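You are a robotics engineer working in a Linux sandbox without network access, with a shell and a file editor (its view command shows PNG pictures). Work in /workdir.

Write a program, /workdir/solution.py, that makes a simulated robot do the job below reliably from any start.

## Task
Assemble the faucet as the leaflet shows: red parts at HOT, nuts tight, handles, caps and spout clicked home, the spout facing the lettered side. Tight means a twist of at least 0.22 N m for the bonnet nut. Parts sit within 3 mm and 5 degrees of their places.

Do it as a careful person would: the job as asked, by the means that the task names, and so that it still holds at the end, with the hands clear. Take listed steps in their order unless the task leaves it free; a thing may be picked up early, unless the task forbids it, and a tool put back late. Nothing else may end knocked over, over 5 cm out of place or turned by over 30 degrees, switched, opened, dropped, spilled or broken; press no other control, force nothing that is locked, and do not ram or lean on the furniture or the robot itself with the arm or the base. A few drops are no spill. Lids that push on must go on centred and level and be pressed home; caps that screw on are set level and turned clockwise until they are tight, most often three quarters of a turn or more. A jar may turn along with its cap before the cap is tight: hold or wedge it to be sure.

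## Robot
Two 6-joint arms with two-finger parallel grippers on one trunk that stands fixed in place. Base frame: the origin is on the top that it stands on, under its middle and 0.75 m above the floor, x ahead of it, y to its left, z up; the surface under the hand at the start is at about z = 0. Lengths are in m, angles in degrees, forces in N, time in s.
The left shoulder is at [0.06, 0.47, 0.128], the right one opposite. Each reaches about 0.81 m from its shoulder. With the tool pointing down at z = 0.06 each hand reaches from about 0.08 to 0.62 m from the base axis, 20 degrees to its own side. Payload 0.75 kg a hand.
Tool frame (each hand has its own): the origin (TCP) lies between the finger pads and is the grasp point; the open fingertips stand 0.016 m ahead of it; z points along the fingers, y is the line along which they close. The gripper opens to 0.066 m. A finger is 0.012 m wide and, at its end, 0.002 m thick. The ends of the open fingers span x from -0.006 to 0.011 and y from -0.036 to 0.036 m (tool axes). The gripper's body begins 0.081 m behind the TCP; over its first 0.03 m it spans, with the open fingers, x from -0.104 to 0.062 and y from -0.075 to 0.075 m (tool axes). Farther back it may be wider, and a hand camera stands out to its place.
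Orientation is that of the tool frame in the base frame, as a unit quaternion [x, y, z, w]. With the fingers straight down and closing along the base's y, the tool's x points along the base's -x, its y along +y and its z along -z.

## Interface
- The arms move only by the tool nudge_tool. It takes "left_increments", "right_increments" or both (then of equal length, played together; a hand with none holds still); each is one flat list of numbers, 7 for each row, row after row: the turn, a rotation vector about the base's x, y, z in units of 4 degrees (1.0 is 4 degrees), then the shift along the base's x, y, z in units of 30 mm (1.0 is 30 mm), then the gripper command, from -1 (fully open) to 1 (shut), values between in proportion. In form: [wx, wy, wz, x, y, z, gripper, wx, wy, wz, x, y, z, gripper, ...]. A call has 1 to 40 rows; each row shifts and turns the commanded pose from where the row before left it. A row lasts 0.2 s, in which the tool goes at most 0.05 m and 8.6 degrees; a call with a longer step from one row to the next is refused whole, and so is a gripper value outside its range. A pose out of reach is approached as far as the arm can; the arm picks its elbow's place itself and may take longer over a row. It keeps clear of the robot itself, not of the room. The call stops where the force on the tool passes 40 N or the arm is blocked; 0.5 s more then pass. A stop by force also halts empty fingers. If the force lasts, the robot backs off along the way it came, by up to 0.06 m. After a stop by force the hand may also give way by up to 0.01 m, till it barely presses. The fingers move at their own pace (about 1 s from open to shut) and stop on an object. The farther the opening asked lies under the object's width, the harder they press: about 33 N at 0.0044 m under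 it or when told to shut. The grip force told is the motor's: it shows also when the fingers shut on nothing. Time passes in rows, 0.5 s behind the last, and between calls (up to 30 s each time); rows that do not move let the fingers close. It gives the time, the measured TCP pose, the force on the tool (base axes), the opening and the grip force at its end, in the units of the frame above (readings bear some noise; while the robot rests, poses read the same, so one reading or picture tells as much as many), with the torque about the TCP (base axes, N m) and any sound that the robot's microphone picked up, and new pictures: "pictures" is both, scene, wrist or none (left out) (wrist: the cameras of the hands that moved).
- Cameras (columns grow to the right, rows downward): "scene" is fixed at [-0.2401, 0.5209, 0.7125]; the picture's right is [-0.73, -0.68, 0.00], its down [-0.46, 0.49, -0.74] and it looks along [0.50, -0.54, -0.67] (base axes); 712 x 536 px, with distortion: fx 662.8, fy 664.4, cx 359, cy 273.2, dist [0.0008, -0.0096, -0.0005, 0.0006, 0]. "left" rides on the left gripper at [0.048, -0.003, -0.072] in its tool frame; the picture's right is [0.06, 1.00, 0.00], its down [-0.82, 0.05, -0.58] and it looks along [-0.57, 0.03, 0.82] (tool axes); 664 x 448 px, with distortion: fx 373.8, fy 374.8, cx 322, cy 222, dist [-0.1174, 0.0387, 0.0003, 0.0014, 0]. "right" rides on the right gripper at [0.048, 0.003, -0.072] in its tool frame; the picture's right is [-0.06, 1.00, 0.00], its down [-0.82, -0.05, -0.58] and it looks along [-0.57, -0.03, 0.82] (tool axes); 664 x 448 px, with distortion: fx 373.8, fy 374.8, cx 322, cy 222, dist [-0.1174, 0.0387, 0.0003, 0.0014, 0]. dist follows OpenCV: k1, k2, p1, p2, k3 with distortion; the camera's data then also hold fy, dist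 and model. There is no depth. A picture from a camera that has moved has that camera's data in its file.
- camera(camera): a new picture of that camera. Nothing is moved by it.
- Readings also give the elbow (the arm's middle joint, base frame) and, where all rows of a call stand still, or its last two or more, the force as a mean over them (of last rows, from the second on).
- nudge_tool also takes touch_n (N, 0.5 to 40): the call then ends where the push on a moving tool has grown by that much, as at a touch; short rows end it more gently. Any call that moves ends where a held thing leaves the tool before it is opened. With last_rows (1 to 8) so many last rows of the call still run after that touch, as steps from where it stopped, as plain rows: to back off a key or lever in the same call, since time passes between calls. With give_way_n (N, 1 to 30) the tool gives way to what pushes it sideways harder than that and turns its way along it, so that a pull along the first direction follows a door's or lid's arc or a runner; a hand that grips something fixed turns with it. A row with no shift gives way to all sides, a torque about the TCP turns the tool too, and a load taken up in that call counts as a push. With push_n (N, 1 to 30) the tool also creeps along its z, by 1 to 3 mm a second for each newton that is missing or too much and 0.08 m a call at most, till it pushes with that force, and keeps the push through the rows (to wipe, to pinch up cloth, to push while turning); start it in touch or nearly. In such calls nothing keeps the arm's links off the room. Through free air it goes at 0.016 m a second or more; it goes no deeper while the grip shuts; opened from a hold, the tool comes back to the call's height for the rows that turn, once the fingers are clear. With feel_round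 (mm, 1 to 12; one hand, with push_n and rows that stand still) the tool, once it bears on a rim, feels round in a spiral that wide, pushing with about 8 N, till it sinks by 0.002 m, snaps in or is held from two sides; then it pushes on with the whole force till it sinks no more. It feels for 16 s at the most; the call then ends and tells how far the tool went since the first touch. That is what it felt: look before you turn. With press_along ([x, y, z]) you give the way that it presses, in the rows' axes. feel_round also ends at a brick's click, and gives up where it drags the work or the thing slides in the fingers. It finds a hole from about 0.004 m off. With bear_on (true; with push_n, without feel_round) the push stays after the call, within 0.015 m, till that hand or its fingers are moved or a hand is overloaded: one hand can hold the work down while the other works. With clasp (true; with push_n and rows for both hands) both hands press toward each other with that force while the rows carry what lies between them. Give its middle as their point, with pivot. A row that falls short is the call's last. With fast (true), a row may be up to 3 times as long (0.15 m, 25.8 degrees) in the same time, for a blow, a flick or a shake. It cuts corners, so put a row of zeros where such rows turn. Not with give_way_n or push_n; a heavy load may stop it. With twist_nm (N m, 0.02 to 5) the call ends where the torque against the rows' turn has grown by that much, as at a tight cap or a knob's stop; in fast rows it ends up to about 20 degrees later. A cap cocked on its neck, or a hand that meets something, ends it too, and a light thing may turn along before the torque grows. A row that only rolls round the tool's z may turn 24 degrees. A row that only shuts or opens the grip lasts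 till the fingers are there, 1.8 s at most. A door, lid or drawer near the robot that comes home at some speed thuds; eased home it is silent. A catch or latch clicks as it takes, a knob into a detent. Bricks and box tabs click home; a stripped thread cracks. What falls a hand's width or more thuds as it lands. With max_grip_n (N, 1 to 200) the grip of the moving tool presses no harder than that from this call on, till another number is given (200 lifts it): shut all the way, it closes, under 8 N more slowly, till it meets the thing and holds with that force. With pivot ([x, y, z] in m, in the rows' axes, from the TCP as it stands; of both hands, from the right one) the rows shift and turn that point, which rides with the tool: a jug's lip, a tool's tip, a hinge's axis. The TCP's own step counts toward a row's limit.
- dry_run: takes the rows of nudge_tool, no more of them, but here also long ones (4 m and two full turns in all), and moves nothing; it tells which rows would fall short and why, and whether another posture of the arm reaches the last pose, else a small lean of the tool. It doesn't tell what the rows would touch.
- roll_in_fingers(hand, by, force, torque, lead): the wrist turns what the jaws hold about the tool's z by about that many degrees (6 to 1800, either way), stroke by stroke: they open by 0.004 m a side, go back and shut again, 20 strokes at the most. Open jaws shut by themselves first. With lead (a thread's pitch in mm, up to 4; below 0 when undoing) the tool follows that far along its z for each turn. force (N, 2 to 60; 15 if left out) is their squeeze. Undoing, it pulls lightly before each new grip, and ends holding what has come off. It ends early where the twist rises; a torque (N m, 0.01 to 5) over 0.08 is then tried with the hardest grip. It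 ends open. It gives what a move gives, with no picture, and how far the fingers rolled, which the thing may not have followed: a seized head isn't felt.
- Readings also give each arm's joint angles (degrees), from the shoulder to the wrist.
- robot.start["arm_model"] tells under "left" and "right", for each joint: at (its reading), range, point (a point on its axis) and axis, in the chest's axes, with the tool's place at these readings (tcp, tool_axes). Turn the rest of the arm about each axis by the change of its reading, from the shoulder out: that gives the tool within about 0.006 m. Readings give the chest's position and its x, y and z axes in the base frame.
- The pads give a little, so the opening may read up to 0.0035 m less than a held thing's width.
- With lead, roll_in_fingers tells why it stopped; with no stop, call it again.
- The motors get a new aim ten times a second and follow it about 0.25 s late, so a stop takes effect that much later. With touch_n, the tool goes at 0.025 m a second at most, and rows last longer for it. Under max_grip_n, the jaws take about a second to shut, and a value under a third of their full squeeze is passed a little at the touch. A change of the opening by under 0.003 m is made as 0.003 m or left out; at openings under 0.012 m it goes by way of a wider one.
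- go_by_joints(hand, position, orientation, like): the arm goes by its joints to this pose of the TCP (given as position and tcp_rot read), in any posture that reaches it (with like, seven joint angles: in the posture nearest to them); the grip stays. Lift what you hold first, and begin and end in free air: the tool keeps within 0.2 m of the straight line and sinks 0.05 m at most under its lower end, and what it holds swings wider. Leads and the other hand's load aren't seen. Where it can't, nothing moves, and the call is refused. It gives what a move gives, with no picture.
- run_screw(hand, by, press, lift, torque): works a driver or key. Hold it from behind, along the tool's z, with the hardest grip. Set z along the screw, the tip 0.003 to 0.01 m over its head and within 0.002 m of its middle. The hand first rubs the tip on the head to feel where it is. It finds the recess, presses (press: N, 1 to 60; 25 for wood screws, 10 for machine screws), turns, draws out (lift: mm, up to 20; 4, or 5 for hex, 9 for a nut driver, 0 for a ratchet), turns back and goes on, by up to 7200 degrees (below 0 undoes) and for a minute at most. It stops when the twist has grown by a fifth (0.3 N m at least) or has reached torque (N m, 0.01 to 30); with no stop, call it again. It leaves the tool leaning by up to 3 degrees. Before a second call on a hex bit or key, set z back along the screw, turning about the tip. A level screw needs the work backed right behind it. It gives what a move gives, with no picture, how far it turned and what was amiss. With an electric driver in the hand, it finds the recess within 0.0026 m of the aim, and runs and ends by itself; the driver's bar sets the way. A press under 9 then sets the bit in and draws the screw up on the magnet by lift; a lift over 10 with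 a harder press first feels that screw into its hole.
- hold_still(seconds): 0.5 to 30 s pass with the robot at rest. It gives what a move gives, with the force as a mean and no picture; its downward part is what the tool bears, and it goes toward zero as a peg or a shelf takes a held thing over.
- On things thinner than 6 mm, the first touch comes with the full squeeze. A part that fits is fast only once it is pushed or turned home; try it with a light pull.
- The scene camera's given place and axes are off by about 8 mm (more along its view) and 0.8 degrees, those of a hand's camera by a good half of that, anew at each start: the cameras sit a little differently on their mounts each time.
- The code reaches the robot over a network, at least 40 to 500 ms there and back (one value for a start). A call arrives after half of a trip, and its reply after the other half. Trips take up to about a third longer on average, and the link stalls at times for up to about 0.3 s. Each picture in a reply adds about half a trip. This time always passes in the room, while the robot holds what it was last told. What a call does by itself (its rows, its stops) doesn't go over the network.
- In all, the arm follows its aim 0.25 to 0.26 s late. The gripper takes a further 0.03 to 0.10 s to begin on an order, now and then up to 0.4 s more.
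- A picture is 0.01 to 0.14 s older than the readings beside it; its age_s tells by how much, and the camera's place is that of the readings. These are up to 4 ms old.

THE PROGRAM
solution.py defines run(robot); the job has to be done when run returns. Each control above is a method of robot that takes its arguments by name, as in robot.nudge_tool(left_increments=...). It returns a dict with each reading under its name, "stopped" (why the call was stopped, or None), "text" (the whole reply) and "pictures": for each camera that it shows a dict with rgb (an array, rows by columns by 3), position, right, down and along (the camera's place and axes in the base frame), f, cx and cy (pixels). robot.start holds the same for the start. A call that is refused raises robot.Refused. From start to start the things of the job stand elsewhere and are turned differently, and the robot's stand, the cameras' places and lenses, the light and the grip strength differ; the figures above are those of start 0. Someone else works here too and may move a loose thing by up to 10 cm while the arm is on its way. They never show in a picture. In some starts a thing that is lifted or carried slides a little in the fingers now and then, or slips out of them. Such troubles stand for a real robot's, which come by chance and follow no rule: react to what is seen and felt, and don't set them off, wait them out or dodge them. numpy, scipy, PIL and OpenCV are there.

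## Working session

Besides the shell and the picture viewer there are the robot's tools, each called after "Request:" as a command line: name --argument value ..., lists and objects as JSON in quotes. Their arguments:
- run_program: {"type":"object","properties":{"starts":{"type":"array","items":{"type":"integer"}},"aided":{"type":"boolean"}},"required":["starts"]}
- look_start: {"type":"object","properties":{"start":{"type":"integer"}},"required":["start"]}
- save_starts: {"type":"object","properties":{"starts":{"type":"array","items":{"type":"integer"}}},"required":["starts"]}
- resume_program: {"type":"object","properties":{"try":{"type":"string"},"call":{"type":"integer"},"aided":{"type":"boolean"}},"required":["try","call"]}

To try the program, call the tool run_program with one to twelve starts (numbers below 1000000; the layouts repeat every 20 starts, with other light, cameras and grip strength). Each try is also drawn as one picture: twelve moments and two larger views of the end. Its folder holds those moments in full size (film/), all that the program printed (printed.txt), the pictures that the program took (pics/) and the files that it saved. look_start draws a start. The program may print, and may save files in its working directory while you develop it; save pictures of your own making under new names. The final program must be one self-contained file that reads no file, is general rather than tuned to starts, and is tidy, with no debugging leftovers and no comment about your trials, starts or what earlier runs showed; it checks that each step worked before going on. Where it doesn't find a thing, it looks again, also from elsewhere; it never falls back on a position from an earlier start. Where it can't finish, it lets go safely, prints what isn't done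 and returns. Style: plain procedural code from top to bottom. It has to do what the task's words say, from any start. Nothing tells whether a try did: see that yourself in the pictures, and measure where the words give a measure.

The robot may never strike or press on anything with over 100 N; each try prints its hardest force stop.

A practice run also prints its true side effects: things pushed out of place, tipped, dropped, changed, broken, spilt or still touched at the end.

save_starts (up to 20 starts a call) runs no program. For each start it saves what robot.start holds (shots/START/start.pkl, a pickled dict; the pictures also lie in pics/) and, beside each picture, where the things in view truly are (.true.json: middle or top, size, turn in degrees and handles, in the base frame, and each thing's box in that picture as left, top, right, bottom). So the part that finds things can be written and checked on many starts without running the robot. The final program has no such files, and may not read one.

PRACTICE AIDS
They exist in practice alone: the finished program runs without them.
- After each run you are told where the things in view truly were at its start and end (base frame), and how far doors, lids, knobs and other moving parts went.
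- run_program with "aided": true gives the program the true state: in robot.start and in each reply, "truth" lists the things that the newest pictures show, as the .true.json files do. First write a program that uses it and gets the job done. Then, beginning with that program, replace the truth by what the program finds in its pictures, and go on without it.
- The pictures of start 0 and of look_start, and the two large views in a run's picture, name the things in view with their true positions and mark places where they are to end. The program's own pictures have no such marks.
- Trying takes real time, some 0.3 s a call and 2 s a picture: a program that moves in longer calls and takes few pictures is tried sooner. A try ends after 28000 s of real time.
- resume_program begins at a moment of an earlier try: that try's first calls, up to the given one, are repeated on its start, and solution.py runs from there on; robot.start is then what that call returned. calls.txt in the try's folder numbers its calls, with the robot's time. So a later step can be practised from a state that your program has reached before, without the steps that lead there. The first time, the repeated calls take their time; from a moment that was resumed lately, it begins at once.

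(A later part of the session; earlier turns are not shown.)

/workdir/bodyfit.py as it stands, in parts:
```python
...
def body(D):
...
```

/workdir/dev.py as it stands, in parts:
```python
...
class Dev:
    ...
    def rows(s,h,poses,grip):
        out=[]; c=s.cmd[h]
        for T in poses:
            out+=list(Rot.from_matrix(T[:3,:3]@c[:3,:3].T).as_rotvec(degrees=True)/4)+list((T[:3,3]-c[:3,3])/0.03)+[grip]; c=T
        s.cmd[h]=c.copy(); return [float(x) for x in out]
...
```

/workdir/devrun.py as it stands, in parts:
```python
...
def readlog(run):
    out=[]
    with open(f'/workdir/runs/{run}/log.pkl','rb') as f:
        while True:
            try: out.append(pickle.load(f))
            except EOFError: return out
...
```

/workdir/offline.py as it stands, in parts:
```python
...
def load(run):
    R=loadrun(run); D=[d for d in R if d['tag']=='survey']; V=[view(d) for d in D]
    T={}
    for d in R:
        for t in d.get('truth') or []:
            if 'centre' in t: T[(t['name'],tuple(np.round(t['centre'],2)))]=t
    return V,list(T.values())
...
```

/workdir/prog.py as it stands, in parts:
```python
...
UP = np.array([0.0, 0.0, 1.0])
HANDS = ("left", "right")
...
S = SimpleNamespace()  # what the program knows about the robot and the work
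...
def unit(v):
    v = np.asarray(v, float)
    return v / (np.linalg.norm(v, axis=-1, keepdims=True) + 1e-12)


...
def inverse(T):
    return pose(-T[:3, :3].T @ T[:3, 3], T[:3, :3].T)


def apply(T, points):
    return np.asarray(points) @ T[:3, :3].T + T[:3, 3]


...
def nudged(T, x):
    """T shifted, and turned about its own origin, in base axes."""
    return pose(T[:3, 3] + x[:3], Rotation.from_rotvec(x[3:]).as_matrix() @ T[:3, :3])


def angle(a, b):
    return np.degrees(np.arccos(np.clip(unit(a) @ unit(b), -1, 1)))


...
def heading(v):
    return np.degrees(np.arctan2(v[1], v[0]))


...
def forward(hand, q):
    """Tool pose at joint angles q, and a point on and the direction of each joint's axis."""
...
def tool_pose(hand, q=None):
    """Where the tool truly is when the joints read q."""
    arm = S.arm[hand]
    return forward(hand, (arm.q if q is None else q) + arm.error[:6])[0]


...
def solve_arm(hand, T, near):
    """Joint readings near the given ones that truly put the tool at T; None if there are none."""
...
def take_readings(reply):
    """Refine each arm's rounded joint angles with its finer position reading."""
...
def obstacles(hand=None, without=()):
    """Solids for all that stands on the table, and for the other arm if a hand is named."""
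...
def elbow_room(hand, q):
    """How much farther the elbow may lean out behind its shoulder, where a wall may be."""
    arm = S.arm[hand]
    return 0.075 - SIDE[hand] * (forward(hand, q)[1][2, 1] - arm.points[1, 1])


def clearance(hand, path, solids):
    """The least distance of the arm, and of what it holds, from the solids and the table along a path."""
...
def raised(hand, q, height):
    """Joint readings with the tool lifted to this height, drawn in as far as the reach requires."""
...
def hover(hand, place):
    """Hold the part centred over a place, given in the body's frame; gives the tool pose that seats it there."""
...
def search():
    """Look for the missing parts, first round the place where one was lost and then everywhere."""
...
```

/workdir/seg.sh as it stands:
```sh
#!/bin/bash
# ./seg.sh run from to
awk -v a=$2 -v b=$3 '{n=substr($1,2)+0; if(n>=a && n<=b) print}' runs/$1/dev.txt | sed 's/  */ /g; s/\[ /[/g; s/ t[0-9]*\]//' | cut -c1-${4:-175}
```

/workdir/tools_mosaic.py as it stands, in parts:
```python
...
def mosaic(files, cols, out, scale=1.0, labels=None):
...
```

```bash
cd /workdir; cat > tmp/sinks.py <<'EOF'
import re,sys,glob,os
import numpy as np
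run=os.environ.get('R','025')
for d in sorted(glob.glob(f'/workdir/runs/{run}_*')):
    kind=None; seq=[]; truth=None; print('==',d[-10:])
    def flush(tag):
        global seq
        if not seq: return
        c=[s for s in seq if s[2][2]>4.5]
        f=c[0] if c else None
        l=seq[-1]
        print(f'{kind:7s}',seq[0][0],tag,'| first', None if f is None else (f[1][:3].round(1).tolist(),round(f[2][2])),'| last',l[1][:5].round(1).tolist(),l[2].round().tolist(),'| held',truth)
        seq=[]
    for line in open(d+'/dev.txt'):
        m=re.match(r'\[(\d+) t\d+\] (.*)',line)
        if not m: continue
        n,t=int(m[1]),m[2].strip()
        if t.startswith('PLAN'):
            flush('ok'); w=t.split(); kind=w[2] if w[1] in('red','blue') else w[1]
        elif t.startswith('sink'):
            a=re.findall(r'\[([^\]]*)\]',t); seq.append((n,np.array(a[0].split(),float),np.array(a[1].split(),float)))
        elif t.startswith('STUCK'): flush('STUCK')
        elif t.startswith('>>') and 'snap' in t: pass
        elif t.startswith('held'):
            flush('ok'); m=re.search(r'TRUTH d\[([^\]]*)\] (.*)',t); truth=m and (' '.join(m[1].split())+' '+m[2])
        elif not t.startswith('>>'): flush('ok')
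EOF
python3 - < tmp/sinks.py | grep -E "==|handle|cap|spout|sleeve" | cut -c1-170
```

```text
== 025_start0
sleeve  448 ok | first ([0.6, -1.5, 12.0], 6) | last [0.2, -1.4, 0.3, -0.2, -0.8] [2.0, 6.0, 2.0] | held -0.8 0.5 2.2 tilt 1 vs 2
handle  791 STUCK | first ([0.6, 0.1, 13.7], 9) | last [-1.0, 1.7, 13.6, 0.0, 0.4] [2.0, -1.0, 12.0] | held -1.1 2. 1. tilt 4 vs 3
handle  809 STUCK | first ([0.7, -1.1, 11.5], 6) | last [0.6, -1.0, 11.5, -0.4, 0.2] [7.0, -11.0, 12.0] | held -1.9 1.3 0.8 tilt 1 vs 2
handle  824 STUCK | first ([-0.3, -1.1, 11.9], 5) | last [-0.9, -1.0, 11.7, -0.4, 0.4] [5.0, -10.0, 16.0] | held -2.1 1.3 1.1 tilt 1 vs 1
handle  847 STUCK | first ([-1.5, 2.4, 12.0], 6) | last [-0.9, 1.2, 12.0, -0.0, 0.4] [1.0, -2.0, 15.0] | held -1.7 2.9 1.5 tilt 1 vs 3
handle  876 STUCK | first ([-2.0, 1.9, 13.9], 10) | last [-2.0, 1.9, 13.9, 0.6, 0.8] [2.0, -2.0, 10.0] | held -1.8 2. 1.1 tilt 5 vs 8
handle  893 STUCK | first ([-1.0, 1.7, 13.8], 7) | last [0.4, 0.4, 12.3, -0.2, -0.0] [6.0, -6.0, 10.0] | held -2.1 1.7 1.3 tilt 4 vs 1
handle  1018 ok | first ([-1.4, 0.6, 10.0], 12) | last [1.5, 1.8, -3.7, -0.2, -0.4] [8.0, -14.0, 19.0] | held -1.9 -0.2 3.8 tilt 7 vs 3
handle  1093 STUCK | first ([0.6, -0.7, 13.7], 9) | last [0.4, 0.1, 12.8, 0.6, 0.1] [7.0, 9.0, 13.0] | held 0.1 -0.5 0.4 tilt 3 vs 2
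handle  1107 STUCK | first ([-0.4, 0.6, 13.8], 7) | last [-0.6, 0.2, 13.7, 0.2, 0.5] [3.0, 7.0, 15.0] | held -0.8 -1.5 0.9 tilt 1 vs 1
handle  1134 ok | first ([-0.2, 1.2, 1.5], 6) | last [-1.1, 0.4, 0.0, 0.4, 0.6] [13.0, 19.0, 25.0] | held -1. -1. 0.2 tilt 1 vs 1
cap     1192 ok | first ([0.7, -0.6, 1.2], 8) | last [0.3, -0.8, 0.3, -0.1, -0.0] [2.0, 8.0, 12.0] | held -1.4 -0.3 -1. tilt 2 vs 1
cap     1231 ok | first ([-0.2, -0.5, 2.6], 7) | last [0.0, -0.6, -0.1, 0.1, -0.0] [2.0, 3.0, 12.0] | held -1.6 1. -0.2 tilt 1 vs 2
spout   1270 ok | first ([-0.8, -1.3, 16.4], 5) | last [-0.9, -3.4, -1.8, -0.6, -3.2] [-2.0, 11.0, 14.0] | held 1.5 1.9 2.1 tilt 0 vs 1
== 025_start1
sleeve  526 STUCK | first ([3.1, -4.4, 15.1], 6) | last [3.6, -4.6, 14.4, -0.8, -1.6] [4.0, 6.0, 12.0] | held 1.7 -1.6 6.3 tilt 17 vs 2
sleeve  548 STUCK | first ([2.1, -1.2, 14.2], 9) | last [3.6, -3.1, 12.4, -0.8, -1.3] [4.0, 8.0, 14.0] | held 0.8 -3.5 6.1 tilt 20 vs 1
sleeve  570 ok | first ([-0.4, 0.8, 23.8], 10) | last [-2.9, 1.9, 0.2, 0.2, 0.0] [-1.0, 2.0, 14.0] | held 0.9 -1.5 -0.9 tilt 1 vs 1
handle  824 ok | first ([0.1, 0.5, 2.4], 5) | last [0.6, 0.2, 0.6, 0.4, 0.5] [13.0, 18.0, 22.0] | held 0.9 -0.9 -0.8 tilt 2 vs 1
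handle  881 ok | first ([0.1, 0.1, 1.8], 11) | last [0.2, -0.1, -0.6, 0.6, -0.2] [6.0, 6.0, 20.0] | held -0.9 -0.7 1.1 tilt 3 vs 4
cap     977 ok | first ([0.3, 1.9, 4.3], 8) | last [-3.2, 7.5, -4.0, 1.6, 0.1] [0.0, -6.0, 21.0] | held 2.8 -0.2 -0.3 tilt 2 vs 2
== 25_start19
sleeve  387 STUCK | first ([-0.7, -2.4, 22.8], 5) | last [-1.7, -3.6, 16.7, -0.6, 0.5] [3.0, 6.0, 10.0] | held 0.9 1.7 -0.5 tilt 1 vs 2
sleeve  417 STUCK | first ([0.2, 0.4, 21.2], 6) | last [-1.2, -1.9, 13.4, -0.4, 0.1] [0.0, 1.0, 15.0] | held -1.8 -3.2 2.1 tilt 0 vs 1
sleeve  469 STUCK | first None | last [-0.2, -3.0, 5.3, -0.6, -0.5] [1.0, 2.0, 1.0] | held 0.2 1.9 -0.6 tilt 1 vs 1
sleeve  499 STUCK | first ([-0.2, -3.5, 24.5], 6) | last [-0.6, -3.5, 16.4, -0.7, -1.0] [2.0, 8.0, 11.0] | held 0.7 2.2 -1.1 tilt 1 vs 0
sleeve  528 ok | first ([-0.1, -0.6, 26.1], 6) | last [-1.3, -1.2, 0.7, -0.4, 0.0] [-1.0, 3.0, 12.0] | held 0.1 2.3 -1.7 tilt 12 vs 7
handle  829 ok | first ([0.8, -0.2, 1.5], 8) | last [0.6, 0.3, 0.2, -0.3, 0.1] [13.0, -16.0, 24.0] | held -2.1 1.5 -0.1 tilt 4 vs 1
handle  875 ok | first ([0.9, 0.8, 1.4], 10) | last [0.6, -0.4, 0.1, 0.3, 0.1] [15.0, 17.0, 22.0] | held -0.3 -0.8 0.8 tilt 2 vs 2
cap     1131 ok | first ([0.1, -0.2, 0.3], 11) | last [0.0, 0.1, -0.2, -0.2, -0.0] [4.0, -4.0, 9.0] | held -0.2 0.4 -0.3 tilt 3 vs 3
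cap     1174 ok | first ([-0.3, -0.7, 1.0], 7) | last [0.0, -0.5, -0.3, -0.0, -0.1] [7.0, 9.0, 14.0] | held 0.5 0.4 -0.2 tilt 2 vs 1
== 025_start3
sleeve  555 ok | first ([-0.6, -3.0, 0.3], 13) | last [-0.6, -3.0, 0.3, -0.7, 0.2] [1.0, -0.0, 13.0] | held 0.6 3.1 -1. tilt 0 vs 0
handle  863 ok | first ([0.8, -0.4, 1.9], 5) | last [0.3, 0.5, 0.4, -0.6, 0.4] [13.0, -17.0, 20.0] | held -0.2 1.9 0. tilt 2 vs 2
handle  905 ok | first ([0.8, 0.6, 2.0], 11) | last [0.0, -0.0, 0.5, 0.1, 0.1] [8.0, 10.0, 26.0] | held -0.6 -0.3 -0.2 tilt 3 vs 2
== 025_start5
sleeve  478 STUCK | first ([-1.2, -1.2, 21.1], 6) | last [0.0, 0.2, 10.1, 0.2, -0.0] [5.0, 7.0, 10.0] | held 0.3 -1. 2.6 tilt 2 vs 2
sleeve  510 ok | first ([0.2, -0.9, 20.7], 6) | last [-0.6, -0.2, -2.0, -0.1, 0.3] [-2.0, -4.0, -0.0] | held 0.8 -0. 2.8 tilt 8 vs 3
handle  950 ok | first ([0.6, 1.3, 2.0], 10) | last [-0.0, -0.2, 0.7, 0.7, 0.8] [15.0, 22.0, 16.0] | held -0.8 -0.8 -0. tilt 4 vs 1
handle  1000 ok | first ([-0.4, 0.2, 2.6], 5) | last [-0.1, 0.4, 0.1, 0.5, 0.0] [10.0, 12.0, 20.0] | held 0.4 -0.2 1. tilt 2 vs 8
handle  1026 ok | first ([-0.6, -0.3, 0.4], 16) | last [-0.8, -0.2, 0.4, -0.0, -0.0] [-1.0, -0.0, 18.0] | held 0.4 -0.2 1. tilt 2 vs 8
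cap     1063 ok | first ([-2.1, -2.5, 5.0], 7) | last [-7.8, -6.6, -3.8, 0.0, 3.1] [3.0, 2.0, 21.0] | held 1.9 -0.3 -1.2 tilt 2 vs 3
cap     1122 ok | first ([-0.1, 0.5, 0.9], 5) | last [-0.3, 0.1, 0.1, -0.1, -0.0] [2.0, 4.0, 17.0] | held 1.2 -0.8 -0.6 tilt 2 vs 2
cap     1155 ok | first ([-0.7, -0.1, 0.5], 6) | last [-0.4, 0.2, -0.5, 0.2, 0.0] [1.0, 3.0, 20.0] | held -0.2 0.3 0.2 tilt 1 vs 1
spout   1200 STUCK | first ([0.2, -1.6, 17.8], 5) | last [0.7, -1.3, 17.5, -0.0, -0.4] [-2.0, -2.0, 15.0] | held 1.9 -1.7 1.4 tilt 4 vs 3
spout   1214 STUCK | first ([0.1, -0.4, 18.0], 8) | last [-0.3, -0.7, 17.8, -0.1, -0.2] [-2.0, 0.0, 12.0] | held 2. -0.9 1. tilt 1 vs 1
spout   1227 STUCK | first ([-0.3, 0.2, 18.4], 5) | last [-0.4, 0.2, 18.3, 0.2, -0.3] [-1.0, 0.0, 14.0] | held 1.9 -1.5 0.4 tilt 2 vs 0
spout   1243 ok | first ([1.6, 0.0, -2.0], 7) | last [3.5, -1.0, -4.1, -1.4, -2.9] [-6.0, 2.0, 18.0] | held 10.2 -1.7 13.1 tilt 6 vs 0
spout   1283 ok | first ([0.5, -0.5, 1.0], 9) | last [-0.4, -0.3, -0.9, 0.4, 0.4] [1.0, 2.0, 19.0] | held 1.1 0.7 0.3 tilt 1 vs 1
```

```bash
cd /workdir; cat > tmp/heldbias.py <<'EOF'
import re,sys,glob,os
sys.path.insert(0,'/workdir')
from devrun import *
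run=os.environ.get('R','025'); rows={}
nf=[]
for d in sorted(glob.glob(f'/workdir/runs/{run}_*')):
    L={x['n']:x for x in readlog(d.split('/')[-1])}
    for x in L.values():
        for h in HANDS:
            if h+'_mean force' in x and x['call']=='nudge_tool' and h+'_increments' in x['kw']: nf.append(np.r_[x[h+'_mean force'],x[h+'_contact_force']])
    kind=None;k=0
    for line in open(d+'/dev.txt'):
        m=re.match(r'\[(\d+) t\d+\] (.*)',line)
        if not m: continue
        n,t=int(m[1]),m[2].strip()
        if t.startswith('PLAN'):
            w=t.split(); kind=w[2] if w[1] in('red','blue') else w[1]; hand='left' if ' left ' in t else 'right'; k=0
        elif t.startswith('STUCK'): k=99
        elif t.startswith('held'):
            m=re.search(r'TRUTH d\[([^\]]*)\] tilt (\d+) vs (\d+)',t)
            if not m or k>3: continue
            e=np.array(m[1].split(),float); R=Rotation.from_quat(L[n][hand+'_tcp_rot']).as_matrix()
            y=unit(R[:,1]*[1,1,0]); x=np.cross(y,-UP)
            rows.setdefault((kind,min(k,1)),[]).append([e@x,e@y,e[2],int(m[3])-int(m[2])]); k+=1
for key in sorted(rows):
    a=np.array(rows[key]); print(key,len(a),'median',np.median(a,0),'mad',1.48*np.median(np.abs(a-np.median(a,0)),0))
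nf=np.array(nf); ok=np.abs(nf[:,2])<6
print(len(nf),'mean std',nf[ok,:3].std(0),nf[ok,:3].mean(0),'diff std',(nf[ok,:3]-nf[ok,3:]).std(0))
EOF
python3 - < tmp/heldbias.py
```

```text
('bell', 0) 17 median [-0.11  0.45 -0.7   0.  ] mad [1.35 1.08 0.89 0.  ]
('bell', 1) 21 median [-0.47 -0.25 -0.5   0.  ] mad [0.99 1.1  0.74 1.48]
('cap', 0) 15 median [-0.36  0.3   0.2   0.  ] mad [1.13 1.05 1.04 1.48]
('cap', 1) 14 median [-0.56  0.22 -0.3   0.  ] mad [1.17 1.32 1.04 1.48]
('handle', 0) 19 median [ 0.97 -0.1   0.3  -1.  ] mad [1.54 1.12 1.04 1.48]
('handle', 1) 26 median [ 1.05 -0.16  0.2  -1.  ] mad [0.9  0.81 0.59 1.48]
('nut', 0) 15 median [ 0.44  0.18 -0.4   0.  ] mad [0.82 0.8  0.74 0.  ]
('nut', 1) 15 median [0.15 0.03 0.4  0.  ] mad [0.55 0.9  0.3  0.  ]
('sleeve', 0) 6 median [-1.03 -0.78  1.3   1.  ] mad [3.04 0.3  3.7  0.74]
('sleeve', 1) 8 median [-1.91  0.15 -0.55  0.  ] mad [1.19 0.5  0.74 0.  ]
('spout', 0) 4 median [ 1.03 -0.08  0.6  -0.5 ] mad [0.67 0.87 0.96 0.74]
('spout', 1) 7 median [ 0.31 -0.88  1.4   0.  ] mad [0.97 0.84 0.59 0.  ]
('valve', 0) 17 median [-0.54  0.07 -0.6   0.  ] mad [0.56 0.59 1.18 0.  ]
('valve', 1) 18 median [-0.35 -0.29  0.1   0.  ] mad [0.65 0.73 1.55 0.  ]
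1387 mean std [1.84 2.47 1.64] [ 0.08 -0.   -0.31] diff std [0.53 0.59 0.61]
```

```bash
cd /workdir; ./seg.sh 025_start0 760 900 150 | grep -v sink | head -30; ls runs/025_start0/shots | awk -F_ '$1>=770 && $1<=800'; cat tools_mosaic.py
```

```text
[760 >> nudge_tool stopped in row 6 (right hand): the force on the tool changed by as much as was asked; the None
[760 down [-0.11 0.33 0.84 0.19 0.18 -0.2 ] F[0.1 -1. 1.5] M[0.08 -0.06 -0.02] w19.3 g33.1
[763 PLAN handle hot left 2.8 tilt 20 at [144. 0. 0.] to None
[768 refit handle 0.54 [-0.88 -1.05 0.46 0. 0. 0.07] tilt 0 TRUTH d[-1.1 0.7 -0.6] tilt 0
[776 at grasp [-0.69 0.92 -0.65 0.22 0.08 0.03] F[-0.2 0. -1.5] M[0.04 0.04 -0.03] w40.0 g0.1
[777 shut [-1.14 -1.37 3.78 -0.49 0.12 -0.11] F[0.5 -1.7 0.8] M[0.04 0.04 0.02] w19.6 g33.3
[779 held 0.49 firm [-1.85 -0.08 -0.41 -0.29 -1.25 0.2 ] [27, 7, 1, 26] F[0.6 0.5 -3.1] M[-0.11 -0.03 0.04] w19.6 g32.4 TRUTH d[-0. 1.4 0.2] tilt 2 vs
[781 held 0.57 firm [-0.42 0.04 0.14 -0.03 -1.29 -0.02] [39, 25, 27, 15] F[1. -3.3 0.2] M[0.01 0.09 0.02] w19.5 g32.7 TRUTH d[-1.1 2. 1. ] tilt 4 vs 3
[781 body 0.87 63 [0.35 -0.2 -0.02 -0. 0. 0.47]
[800 STUCK 0.013574416842680487
[804 held 0.55 firm [-0.33 -0.03 0.11 -0.02 -1.38 -0.72] [35, 27, 26, 20] F[0.8 -0.2 -1.9] M[0. 0.04 0.01] w19.5 g33.0 TRUTH d[-1.9 1.3 0.8] tilt 1 vs
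[804 body 0.89 63 [0.11 0.15 0.14 -0.02 -0. -0.04]
[817 STUCK 0.011542046692389007
[821 held 0.45 firm [-0.08 0.03 0.27 0.24 -0.49 0.39] [20, 13, 16, 20] F[-0.3 0.5 -1.7] M[-0.09 -0.03 -0.01] w19.4 g33.0 TRUTH d[-2.1 1.3 1.1] tilt 1 
[821 body 0.93 71 [-0.02 0.75 -0.02 -0. 0. 0. ]
[834 STUCK 0.011714211678837766
[838 held 0.53 LOOSE [0.88 0.02 0.58 -0.21 3.67 -0.38] [10, 8, 4, 22] F[1.8 -2.3 -2. ] M[-0.05 0.02 0.01] w19.4 g32.8 TRUTH d[-1.7 2.9 1.5] tilt 1 vs 
[838 body 0.9 72 [-0.08 -1.06 -0.02 0. 0. -0.02]
[861 STUCK 0.011957458395468273
[865 held 0.5 LOOSE [-2.19 0.03 -0.27 0.08 -7.72 0.06] [15, 12, 13, 18] F[-1.3 3.2 -1.2] M[-0.05 -0.05 -0.02] w19.4 g32.9 TRUTH d[-1.8 2. 1.1] tilt 5 
[865 body 0.88 56 [-0.19 0.57 -0.01 0. 0. 0.12]
[883 STUCK 0.013901173405246547
[887 held 0.52 firm [0.23 -0.01 -0.13 0.12 0.42 -0.16] [31, 22, 15, 13] F[0.9 -0.9 -1.3] M[0. 0.04 0.03] w19.4 g33.2 TRUTH d[-2.1 1.7 1.3] tilt 4 vs 1
[887 body 0.94 88 [0.31 -0.86 -0.03 0.02 -0. -0.19]
0779_090_held.jpg
0781_091_held.jpg
0781_092_hover.jpg
import sys, cv2, numpy as np
def mosaic(files, cols, out, scale=1.0, labels=None):
    ims=[cv2.imread(f) if isinstance(f,str) else f for f in files]
    ims=[cv2.resize(i,None,fx=scale,fy=scale,interpolation=cv2.INTER_AREA if scale<1 else cv2.INTER_CUBIC) for i in ims]
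    h=max(i.shape[0] for i in ims); w=max(i.shape[1] for i in ims)
    rows=(len(ims)+cols-1)//cols
    M=np.zeros((rows*h,cols*w,3),np.uint8)
    for k,i in enumerate(ims):
        i=i.copy()
        if labels: cv2.putText(i,str(labels[k]),(4,16),cv2.FONT_HERSHEY_SIMPLEX,0.5,(0,255,255),1)
        M[(k//cols)*h:(k//cols)*h+i.shape[0],(k%cols)*w:(k%cols)*w+i.shape[1]]=i
    cv2.imwrite(out,M)
```

```bash
cd /workdir; cat > tmp/t.py <<'EOF'
import sys,glob; sys.path.insert(0,'/workdir')
import cv2
from tools_mosaic import mosaic
f=[glob.glob(f'runs/025_start0/shots/{n}_*hover.jpg')[0] for n in ('0781','0821')]
mosaic(f,2,'tmp/a.png',1.3)
EOF
python3 - < tmp/t.py
```

```text
(no output)
```

View /workdir/tmp/a.png

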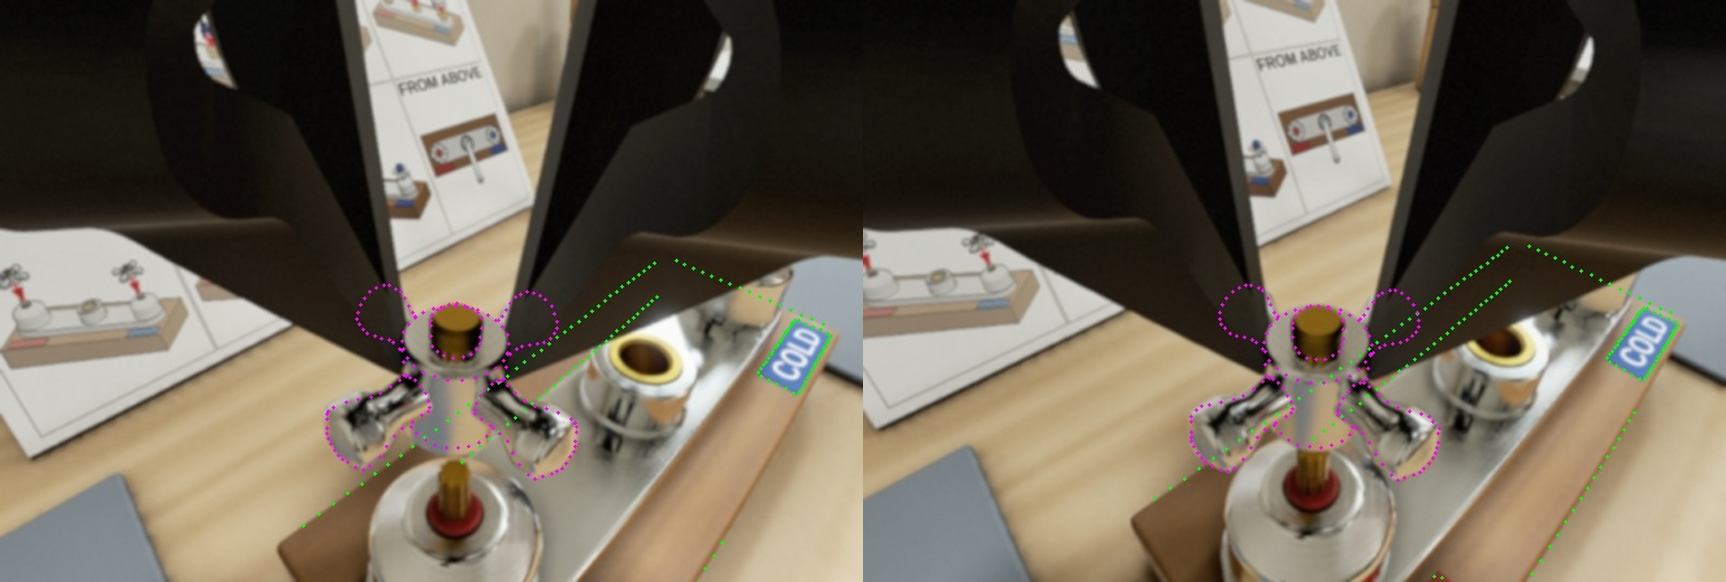

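```bash
cd /workdir; grep -n "no free way" runs/025_*/dev.txt | sed 's/runs.025_//; s/  */ /g' | cut -c1-150 | awk '{k=$1; sub(/:.*/,"",k); c[k]++; if(c[k]<=5) print}'; ./seg.sh 025_start3 915 1075 140 | grep -v "sink\|body" | head -50
```

```text
start0/dev.txt:328:[604 t1043] TROUBLE the left arm has no free way travel < hover < seat < mount < insist
start19/dev.txt:210:[436 t918] TROUBLE the right arm has no free way travel < hover < seat < mount < insist
start19/dev.txt:521:[1033 t1782] TROUBLE the right arm has no free way travel < put_down < fetch < mount < insist
start19/dev.txt:591:[1196 t2038] TROUBLE the right arm has no free way travel < approach < fetch < mount < insist
start3/dev.txt:529:[936 t1444] TROUBLE the right arm has no free way travel < put_down < fetch < mount < insist
start3/dev.txt:548:[995 t1560] TROUBLE the right arm has no free way travel < put_down < fetch < mount < insist
start3/dev.txt:549:[996 t1561] TROUBLE the right arm has no free way travel < set_down < recover < insist
start3/dev.txt:550:[997 t1563] TROUBLE the right arm has no free way travel < set_down < recover < insist
start3/dev.txt:551:[998 t1565] TROUBLE the right arm has no free way travel < set_down < recover < insist
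start5/dev.txt:309:[642 t1352] TROUBLE the left arm has no free way travel < hover < seat < mount < insist
[919 >> nudge_tool None snap
[926 measure handle 0.54 [0.52 0.16 0.73 -0.53 -1.67 -0.48] [70, 71, 60, -29, -28, -44] TRUTH d[0. -0.3 -0. ] tilt 0 yaw 180.0
[926 RESULT handle cold True 0.7 1.7 -0.5
[926 CHECKPOINT step9 926
[926 PLAN red cap hot right 46.6 tilt 33 at [201. -341. 13.] to [434. -424. 18.]
[930 refit red cap 0.67 [-0.62 -0.6 2.09 -0.62 1.74 0.08] tilt 180 TRUTH d[0.1 0.3 -0.9] tilt 180
[933 at grasp [0.09 0.4 -0.52 -0.19 0.73 0.17] F[2. -0.3 3.5] M[-0.08 0.03 0.01] w40.3 g0.0
[934 shut [0.12 -1.28 -0.72 -0.41 0.59 0.17] F[5.7 -0.4 15.4] M[-0.14 0.08 0.05] w19.8 g32.9
[936 held 0.54 LOOSE [0.57 0.16 -0.73 -0. 14.3 -0.19] [6, 7, 6, 0] F[0.4 -0.5 -2.5] M[0.07 -0.11 0.05] w19.5 g33.0 TRUTH d[2.3 0.8 -2.3] til
[936 TROUBLE the right arm has no free way travel < put_down < fetch < mount < insist
[945 >> nudge_tool stopped in row 14 (right hand): the force on the tool changed by as much as was asked; the None
[945 down [-0.43 -0.76 -0.13 0.23 -0.33 0.28] F[0.1 -1.5 2.1] M[-0.1 -0.06 -0.03] w19.5 g33.3
[952 after search missing []
[952 PLAN red cap hot right 27.1 tilt 45 at [433. -413. 16.] to [168. 36. 0.]
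[956 refit red cap 0.75 [-1.82 -12.1 5.43 -11.58 -1.46 -177.58] tilt 92 TRUTH d[0.5 -0.2 -1.7] tilt 90
[956 PLAN red cap hot right 41.6 tilt 33 at [431. -425. 21.] to [434. -424. 18.]
[960 refit red cap 0.67 [-0.11 -0.45 0.08 1.42 9.48 -0.9 ] tilt 91 TRUTH d[0.5 0. -1.5] tilt 90
[966 at grasp [-0.06 0.15 -0.39 -0.02 -0.21 -0.04] F[0.5 -0.1 1.3] M[0.04 0.07 0.07] w40.6 g0.1
[967 shut [0.14 1. -0.97 0.22 -0.28 0.02] F[0.3 -0.4 1.2] M[0.03 0.04 0.03] w19.5 g33.2
[969 held 0.9 LOOSE [-1.99 -0.02 3.82 -0.01 -0.45 0.35] [8, 8, 11, 11] F[-0.2 -0.6 -2.1] M[-0.02 -0.09 -0.09] w19.5 g32.7 TRUTH d[1.3 -0.4 3
[971 held 0.9 firm [0.08 -0.01 0.02 0. -0. -0.02] [19, 11, 5, 11] F[-3.1 0.5 -0.1] M[0.01 -0.06 -0.02] w19.5 g32.4 TRUTH d[1.8 -0.7 3.2] til
[974 >> nudge_tool stopped in row 8 (right hand): the force on the tool changed by as much as was asked; the None
[974 down [-2.06 0.39 -1.98 0.23 0.05 0.03] F[0.8 -0.4 1.6] M[-0.05 -0.11 -0.05] w19.5 g32.9
[977 PLAN red cap hot right 28.6 tilt 55 at [434. -424. 18.] to [168. 36. 0.]
[981 refit red cap 0.71 [-1.83 -0.3 1.48 -3.41 1.88 -0.56] tilt 91 TRUTH d[0.9 1.4 -0.5] tilt 90
[992 at grasp [-0.78 1.1 -0.04 -0.19 0.22 -0.07] F[-0.7 -0.5 -2. ] M[0.04 -0.01 0. ] w40.6 g0.2
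[993 shut [0.94 1.25 1.26 -0.2 0.03 0.23] F[-0.4 -0.1 -0.9] M[-0.09 -0.01 -0.03] w19.5 g32.8
[995 held 0.54 firm [-0.15 -0.01 0.04 0.01 -0.35 0.06] [11, 4, 4, 2] F[0.6 -0.2 -1.3] M[0.13 0.02 0.12] w19.5 g33.4 TRUTH d[0.4 1. -0.6] til
[995 TROUBLE the right arm has no free way travel < put_down < fetch < mount < insist
[996 TROUBLE the right arm has no free way travel < set_down < recover < insist
[997 TROUBLE the right arm has no free way travel < set_down < recover < insist
[998 TROUBLE the right arm has no free way travel < set_down < recover < insist
[999 TROUBLE the right arm has no free way travel < set_down < recover < insist
[1000 TROUBLE the right arm has no free way travel < set_down < recover < insist
[1001 TROUBLE the right arm has no free way travel < set_down < recover < insist
[1002 TROUBLE the right arm has no free way travel < set_down < recover < insist
[1003 TROUBLE the right arm has no free way travel < set_down < recover < insist
[1004 TROUBLE the right arm has no free way travel < set_down < recover < insist
[1005 TROUBLE the right arm has no free way travel < set_down < recover < insist
[1006 TROUBLE the right arm has no free way travel < set_down < recover < insist
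[1007 TROUBLE the right arm has no free way travel < set_down < recover < insist
[1008 TROUBLE the right arm has no free way travel < set_down < recover < insist
[1009 TROUBLE the right arm has no free way travel < set_down < recover < insist
[1010 TROUBLE the right arm has no free way travel < set_down < recover < insist
[1011 TROUBLE the right arm has no free way travel < set_down < recover < insist
[1011 TROUBLE the right arm has no free way travel < park < clear_away < insist
[1012 TROUBLE the right arm has no free way travel < set_down < recover < insist
[1013 TROUBLE the right arm has no free way travel < set_down < recover < insist
[1014 TROUBLE the right arm has no free way travel < set_down < recover < insist
[1015 TROUBLE the right arm has no free way travel < set_down < recover < insist
```

```bash
cd /workdir; cat offline.py | head -30; cat > tmp/t.py <<'EOF'
import sys; sys.path.insert(0,'/workdir')
from devrun import *
def state(run,ck,n):
    c=pickle.load(open(f'runs/{run}/ck_{ck}.pkl','rb')); vars(S).update(c['state'])
    d=[x for x in readlog(run) if x['n']==n][0]; take_readings(d); return d
for run,ck,n,h,kind in (('025_start3','step9',995,'right','cap'),('025_start3','step9',936,'right','cap'),('025_start0','step5',604,'left','bell'),('025_start19','step4',436,'right','sleeve'),('025_start5','step5',642,'left','bell'),('025_start19','step11',1196,'right',None)):
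    state(run,ck,n); q=S.arm[h].q; T=tool_pose(h)
    print(run,n,'q',np.degrees(q).round(),'pos',(T[:3,3]*1e3).round(),'tilt',round(angle(T[:3,2],-UP)),'clear',round(clearance(h,[q],obstacles(h))*1e3,1),'elbow',round(elbow_room(h,q),3))
    print('   raised',[None if raised(h,q,z) is q else round(clearance(h,[raised(h,q,z)],obstacles(h))*1e3) for z in (.1,.14,.18,.22,.26,.3)])
EOF
python3 - < tmp/t.py; ./seg.sh 025_start0 585 606 140 | grep -v sink;  ./seg.sh 025_start5 625 644 140 | grep -v sink; ./seg.sh 025_start19 417 436 140 | grep -v sink
```

```text
import pickle,glob,numpy as np,cv2,time
import prog as P
from prog import *
from tools_mosaic import mosaic
np.set_printoptions(precision=2,suppress=True,linewidth=170)
def recs(run): return [dict(pickle.load(open(f,'rb')),file=f) for f in sorted(glob.glob(f'/workdir/runs/{run}/rec/*.pkl'))]
def init(start):
    S.arm={h:load_arm(start,h) for h in HANDS}; take_readings(start); S.calibration=[]; S.body=np.eye(4); S.body_seen=False; S.parts=[]
def viewof(d,h=None):
    h=h or [k for k in d['pictures'] if k!='scene'][0]
    take_readings(d); v=make_view(h,d['pictures'][h]); v.rgb=d['pictures'][h]['rgb']; return v
def show(v,pts=(),scale=1,box=None,cols=((0,255,0),(0,0,255),(255,0,255),(255,255,0)),gamma=1):
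    rgb=v.rgb if hasattr(v,'rgb') else (cv2.cvtColor(v.lab,cv2.COLOR_Lab2RGB)*255).astype(np.uint8)
    im=(255*(rgb[...,::-1]/255.)**gamma).astype(np.uint8); x0=y0=0
    if box is not None:
        x0,y0=int(box[0]-box[2]),int(box[1]-box[2]); im=cv2.warpAffine(im,np.float32([[1,0,-x0],[0,1,-y0]]),(2*int(box[2]),2*int(box[2])))
    im=cv2.resize(im,None,fx=scale,fy=scale,interpolation=cv2.INTER_CUBIC)
    for k,Q in enumerate(pts):
        for u,w in Q:
            if abs(u)<3000 and abs(w)<3000: cv2.circle(im,(int(round((u-x0+.5)*scale-.5)),int(round((w-y0+.5)*scale-.5))),1,cols[k%len(cols)],-1)
    return im[::-1,::-1].copy()
def calib_str():
    return ' | '.join(f"{h[0]} {np.degrees(a.error[:6]).round(1)} {(a.error[6:9]*1e3).round(1)} {np.degrees(a.error[9:]).round(1)}" for h,a in S.arm.items())+f" body {(S.body[:2,3]*1e3).round(1)} {heading(S.body[:3,0]):.2f}"
from devrun import truth_parts, things, readlog, KIND
def loadrun(run):
    R=recs(run); init(R[0]); S.parts=[]; S.scenery=[]; S.shapes=build_shapes()
    return R
def view(d,h=None):
    for k in HANDS: S.arm[k].error=d['errors'][k].copy()
    S.body=d['body']
025_start3 995 q [ 35.   8. 131. -72.  59. 130.] pos [ 423. -415.   80.] tilt 56 clear 8.3 elbow 0.134
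   raised [1, -4, 10, 30, 63, 96]
025_start3 936 q [ 36.   4. 127.   6.  84.   7.] pos [ 206. -339.   67.] tilt 35 clear 38.7 elbow 0.121
   raised [54, 73, 81, 100, 100, None]
025_start0 604 q [ 75.  25.  53.  -4. 102.  73.] pos [193.  19. 239.] tilt 2 clear 96.6 elbow 0.25
   raised [None, None, None, None, 97, 95]
025_start19 436 q [64. 34. 62. -3. 73.  6.] pos [312.  24. 118.] tilt 12 clear 23.1 elbow 0.269
   raised [None, 44, 84, 119, 142, 172]
025_start5 642 q [65. 15. 94.  3. 30. -5.] pos [288. -31. 153.] tilt 41 clear 29.6 elbow 0.198
   raised [None, None, 54, 93, 133, 160]
025_start19 1196 q [ 33.  18.  58.  -2. 106. -35.] pos [ 428. -236.  273.] tilt 0 clear 57.7 elbow 0.156
   raised [None, None, None, None, None, 84]
[589 body 0.84 119 [-0.66 0.16 -0.03 -0.02 0.01 -0.25]
[589 measure bell 0.58 [-0.33 0.7 0.61 1.02 0.28 -0. ] [50, 57, 51, -7, -32, -30] TRUTH d[-0. -0.7 0. ] tilt 0 yaw -31.0
[589 RESULT bell hot False 0.6 1.0 0.0
[589 CHECKPOINT step6 589
[589 PLAN bell cold left 11.8 tilt 17 at [158. 322. 5.] to None
[593 refit bell 0.55 [1.37 -3.27 2.25 -1.55 -2.32 -7.54] tilt 16 TRUTH d[1.9 0.3 0.2] tilt 18
[597 at grasp [-0.61 0.32 -0.68 -0.25 0.08 -0.06] F[0.2 -0.5 1.2] M[0.06 0.06 0. ] w66.0 g0.2
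[598 shut [0.03 -0.49 -1.18 -0.46 -0.15 0.11] F[0.1 0.2 6.3] M[-0.07 0. -0.05] w47.6 g33.3
[600 held 0.61 firm [0.48 0.03 -0.38 -0.16 1.3 0.6 ] [36, 24, -1, 23] F[0.3 -0.3 -2.9] M[-0.04 -0.04 0.03] w47.6 g33.0 TRUTH d[1.7 0.9 1.1] 
[602 held 0.63 LOOSE [7.3 0.09 -7.35 0.23 29.21 -0.98] [-1, 14, 14, -9] F[0. 18.5 4.1] M[0.29 0.04 -0.13] w47.3 g32.3 TRUTH d[-1.1 9.6 -0.5]
[602 body 0.51 41 [1.29 -2.14 -0.01 0.01 0. 0.17]
[604 body 0.85 110 [2.55 -8.17 0. 0.01 -0. -0.19]
[604 TROUBLE the left arm has no free way travel < hover < seat < mount < insist
[636 STUCK 0.014714056415546281
[640 held 0.36 LOOSE [3.31 -0.18 -0.27 -0.03 27.07 0.12] [-1, 0, -12, -4] F[-0.2 0.2 -2. ] M[-0.08 -0.03 0.04] w47.6 g31.1 TRUTH d[-2.5 -27.
[640 body 0.6 47 [-0.12 -0.49 -0.02 -0.01 0. 0.06]
[642 held 0.56 LOOSE [1.28 0.17 -4.34 -0.05 26.3 0.22] [9, 11, 3, 0] F[0.6 -4.3 -0.8] M[0.04 0.06 -0.03] w47.6 g31.3 TRUTH d[-4.2 -23.9 -0.6
[642 body 0.75 103 [3.5 25.09 0.06 0.02 -0. 0.24]
[642 TROUBLE the left arm has no free way travel < hover < seat < mount < insist
[432 STUCK 0.013408835373876105
[436 held 0.55 LOOSE [-2.26 -0.02 -4.7 1. -22.66 2.23] [-7, -5, 21, -3] F[3. 3.7 -0.6] M[-0.06 0.03 0.01] w41.0 g29.9 TRUTH d[0.3 -0.5 -0.3]
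[436 body 0.93 57 [-0.07 0.38 -0.01 0.01 0. 0.1 ]
[436 TROUBLE the right arm has no free way travel < hover < seat < mount < insist
```

```bash
cd /workdir; cat > tmp/t.py <<'EOF'
import sys; sys.path.insert(0,'/workdir')
from devrun import *
c=pickle.load(open(f'runs/025_start0/ck_step6.pkl','rb')); vars(S).update(c['state'])
L={x['n']:x for x in readlog('025_start0')}
print('body',(S.body[:3,3]*1e3).round(),heading(S.body[:3,0]))
take_readings(L[600]); h='left'; C=forward(h,S.arm[h].q)[0]; q=S.arm[h].q
for r in np.reshape(L[601]['kw']['left_increments'],(-1,7)):
    C=nudged(C,np.r_[r[3:6]*0.03,np.radians(r[:3]*4)]); q=solve_arm(h,C,q); T=tool_pose(h,q)
    print(np.degrees(q).round(), (apply(inverse(S.body),T[:3,3])*1e3).round(), round(angle(T[:3,2],-UP)))
take_readings(L[601]); print('end',np.degrees(S.arm[h].q).round(1),(apply(inverse(S.body),tool_pose(h)[:3,3])*1e3).round(),L[601]['left_contact_force'],L[601]['stopped'],L[601]['text'][:300])
EOF
python3 - < tmp/t.py; ./seg.sh 025_start5 606 637 140;  cat > tmp/t.py <<'EOF'
import sys,glob; sys.path.insert(0,'/workdir')
import cv2
from tools_mosaic import mosaic
f=[sorted(glob.glob(f'runs/025_start{s}/shots/{n}_*.jpg'))[-1] for s,n in ((0,'0600'),(0,'0602'),(5,'0640'),(5,'0642'))]
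mosaic(f,2,'tmp/a.png',1.0)
EOF
python3 - < tmp/t.py
```

```text
body [258. -19.  -0.] -0.15717431524312403
[  49.  -22.  138.    6.   73. -137.] [-100.  337.  102.] 12
[  49.  -22.  138.    6.   73. -137.] [-100.  337.  102.] 12
[  51.  -17.  134.    6.   72. -130.] [-87. 317. 101.] 11
[  52.  -14.  130.    5.   71. -124.] [-74. 296. 106.] 10
[  53.  -11.  126.    5.   70. -117.] [-62. 275. 111.] 8
[  54.   -9.  122.    5.   69. -111.] [-50. 254. 116.] 7
[  55.   -6.  118.    5.   68. -104.] [-40. 232. 120.] 6
[ 56.  -3. 114.   4.  67. -98.] [-30. 209. 123.] 6
[ 57.  -0. 111.   4.  66. -92.] [-22. 187. 127.] 7
[ 59.   2. 107.   4.  65. -85.] [-14. 164. 129.] 8
[ 60.   5. 103.   4.  63. -79.] [ -8. 140. 132.] 9
[ 61.   8.  99.   3.  62. -72.] [ -2. 117. 134.] 11
[ 62.  11.  95.   3.  61. -66.] [  3.  94. 135.] 13
[ 63.  13.  92.   3.  60. -59.] [  6.  71. 136.] 15
[ 64.  16.  88.   2.  59. -52.] [  8.  48. 137.] 17
[ 65.  19.  84.   2.  58. -46.] [ 10.  25. 138.] 19
[ 67.  22.  80.   2.  57. -39.] [ 10.   2. 138.] 21
[ 68.  24.  76.   1.  55. -33.] [  9. -20. 137.] 23
[ 69.  27.  73.   1.  54. -26.] [  7. -42. 137.] 25
[ 70.  30.  69.   1.  53. -20.] [  4. -63. 136.] 28
[ 71.  33.  65.   0.  52. -13.] [ -0. -84. 135.] 30
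[72. 35. 62. -0. 51. -6.] [  -5. -104.  133.] 32
end [70.5 36.  58.9 -0.6 56.6 -5.7] [ 12. -90. 135.] [-1.3, 23.0, 4.5] None t: 1037.1
left_position: [0.2678, -0.1131, 0.1346]
left_tcp_rot: [0.599, 0.762, -0.129, 0.211]
left_contact_force: [-1.3, 23.0, 4.5]
left_ft_torque: [0.27, 0.05, -0.16]
left_grip_width: 0.0479
left_grip_force: 32.6
left_joint angles: [70.5, 36.0, 0.0, 58.9, -0.6, 56.6, -5.7]
left_elbow: [0.1348, 0.2
[607 sink 0.0 [-1.33 0.57 58.78 0.04 0.1 0.04] F[-2.1 4.9 -2.7] M[-0.08 0. -0.01] w48.0 g33.1
[608 sink 0.0 [-0.36 -0.02 54.42 0.3 -0.02 0.04] F[-0.2 -0.1 0.6] M[0.06 0.04 0.04] w48.0 g33.0
[609 sink 0.0 [-0.02 -1.56 52.07 -0.2 -0.12 -0.01] F[1. -4.9 3.6] M[0.15 0.03 0.03] w48.0 g32.8
[610 sink 0.0 [-0.11 -1.56 50.58 -0.27 -0.15 -0.06] F[1.2 -5. 1.8] M[0.03 -0.04 0.03] w48.0 g32.4
[611 sink 0.0 [-0.57 -1.56 48.65 -0.35 -0.11 -0.18] F[1.1 -1.6 0.4] M[-0.04 -0.05 0. ] w48.0 g32.2
[612 sink 0.0 [-0.72 -1.7 46.28 -0.52 -0.11 0.1 ] F[1.2 -5.3 2.8] M[0. -0.06 -0.01] w48.0 g32.3
[613 sink 0.0 [-0.95 -1.53 45.2 -0.45 -0.14 -0.3 ] F[1.4 -5.6 5. ] M[0.13 -0.01 -0.03] w47.6 g32.3
[614 sink 3.0 [-1.03 -1.46 45.08 -0.34 -0.32 -0.29] F[-0.6 -2.5 3.2] M[-0.04 -0.04 -0.04] w47.6 g32.4
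[615 sink 6.0 [-1.48 -0.21 43.98 0.07 -0.06 -0.25] F[0.6 -2.5 3.9] M[-0.03 -0.1 -0.06] w47.6 g31.5
[616 sink 9.0 [-2.2 1.08 39.47 0.44 0.11 -0.25] F[2.1 -7.3 8. ] M[0.18 -0.07 -0.08] w47.6 g32.3
[617 sink 6.0 [-1.49 1.15 37.96 0.42 -0.04 -0.24] F[2.3 -3.2 8. ] M[0.2 -0.02 -0.09] w47.6 g31.3
[618 sink 3.0 [-0.07 -0.19 36.05 -0.21 -0.18 -0.07] F[2.7 -6.2 6.8] M[0.2 0. -0.04] w47.6 g30.3
[619 sink 0.0 [-0.04 -1.42 34.92 -0.5 -0.08 0.05] F[0.7 -1.3 3.1] M[0.18 0.01 -0.04] w47.6 g31.0
[620 sink 3.0 [-0.06 -1.53 34.64 -0.39 -0.29 -0.07] F[-0.3 -2.2 4. ] M[0. -0.02 -0.05] w47.6 g31.3
[621 sink 6.0 [-0.27 -1.09 34.14 -0.25 -0.29 -0.4 ] F[3.4 -7.2 5. ] M[0.14 -0.06 -0.1 ] w47.6 g31.3
[622 sink 9.0 [-1.23 0.94 29.38 0.64 0.06 -0.5 ] F[2.9 -9.5 7.5] M[0.07 -0.07 -0.14] w47.6 g30.8
[623 sink 6.0 [-1.06 0.32 27.91 0.44 -0.02 -0.2 ] F[3.6 -6.4 4.8] M[0.19 -0.01 -0.1 ] w47.6 g31.9
[624 sink 3.0 [-0.62 0.11 26.8 0.25 -0.13 -0.17] F[3.8 -6.7 2.6] M[-0.07 -0.06 -0.11] w47.6 g30.5
[625 sink 6.0 [-0.09 -0.4 25.2 0.04 -0.3 -0.16] F[3.8 -7.9 2.6] M[-0.13 -0.08 -0.14] w47.6 g31.2
[626 sink 3.0 [0.93 0.48 23.58 0.16 -0.35 -0.1 ] F[2.7 -3.4 2.3] M[0.03 -0.04 -0.06] w47.6 g31.2
[627 sink 0.0 [1.11 0.27 22.28 0.06 -0.38 0.12] F[1.6 -1.7 1.9] M[0.1 -0.02 -0.04] w47.6 g30.3
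[628 sink 0.0 [1.37 -0.23 20.68 -0.02 -0.31 0.1 ] F[1.2 -0.7 2.3] M[0.06 -0.01 -0.03] w47.6 g31.5
[629 sink 0.0 [2.42 -0.64 17.82 -0.33 -0.57 -0.12] F[3.9 -5.2 3.6] M[0.11 -0.07 -0.1 ] w47.6 g31.4
[630 sink 0.0 [2.96 -1.01 15.79 -0.56 -0.77 -0.13] F[7.3 -5.8 6.4] M[0.08 -0.12 -0.16] w47.6 g31.2
[631 sink 0.0 [3.56 -0.67 14.55 -0.49 -1.02 -0.36] F[7.7 -8.5 7.9] M[-0.01 -0.11 -0.23] w47.6 g31.4
[632 sink 0.0 [3.63 -0.59 14.66 -0.53 -0.99 -0.25] F[6. -5.8 7.8] M[0.1 -0.16 -0.17] w47.6 g31.0
[633 sink 3.0 [3.8 -0.69 14.77 -0.57 -0.84 -0.25] F[5.1 -3.5 1.1] M[-0.18 -0.14 -0.23] w47.6 g31.5
[634 sink 6.0 [3.77 -0.3 14.82 -0.23 -0.84 -0.64] F[5.9 -6. 3.4] M[-0.21 -0.15 -0.24] w47.6 g31.1
[635 sink 9.0 [3.75 -0.12 14.62 -0.4 -0.93 -0.65] F[9.4 -14.3 15.8] M[-0.11 -0.05 -0.31] w47.6 g31.1
[636 sink 12.0 [3.78 -0. 14.71 -0.39 -0.98 -0.67] F[8. -10.9 15.6] M[-0.12 -0.11 -0.24] w47.6 g31.1
[636 STUCK 0.014714056415546281
```

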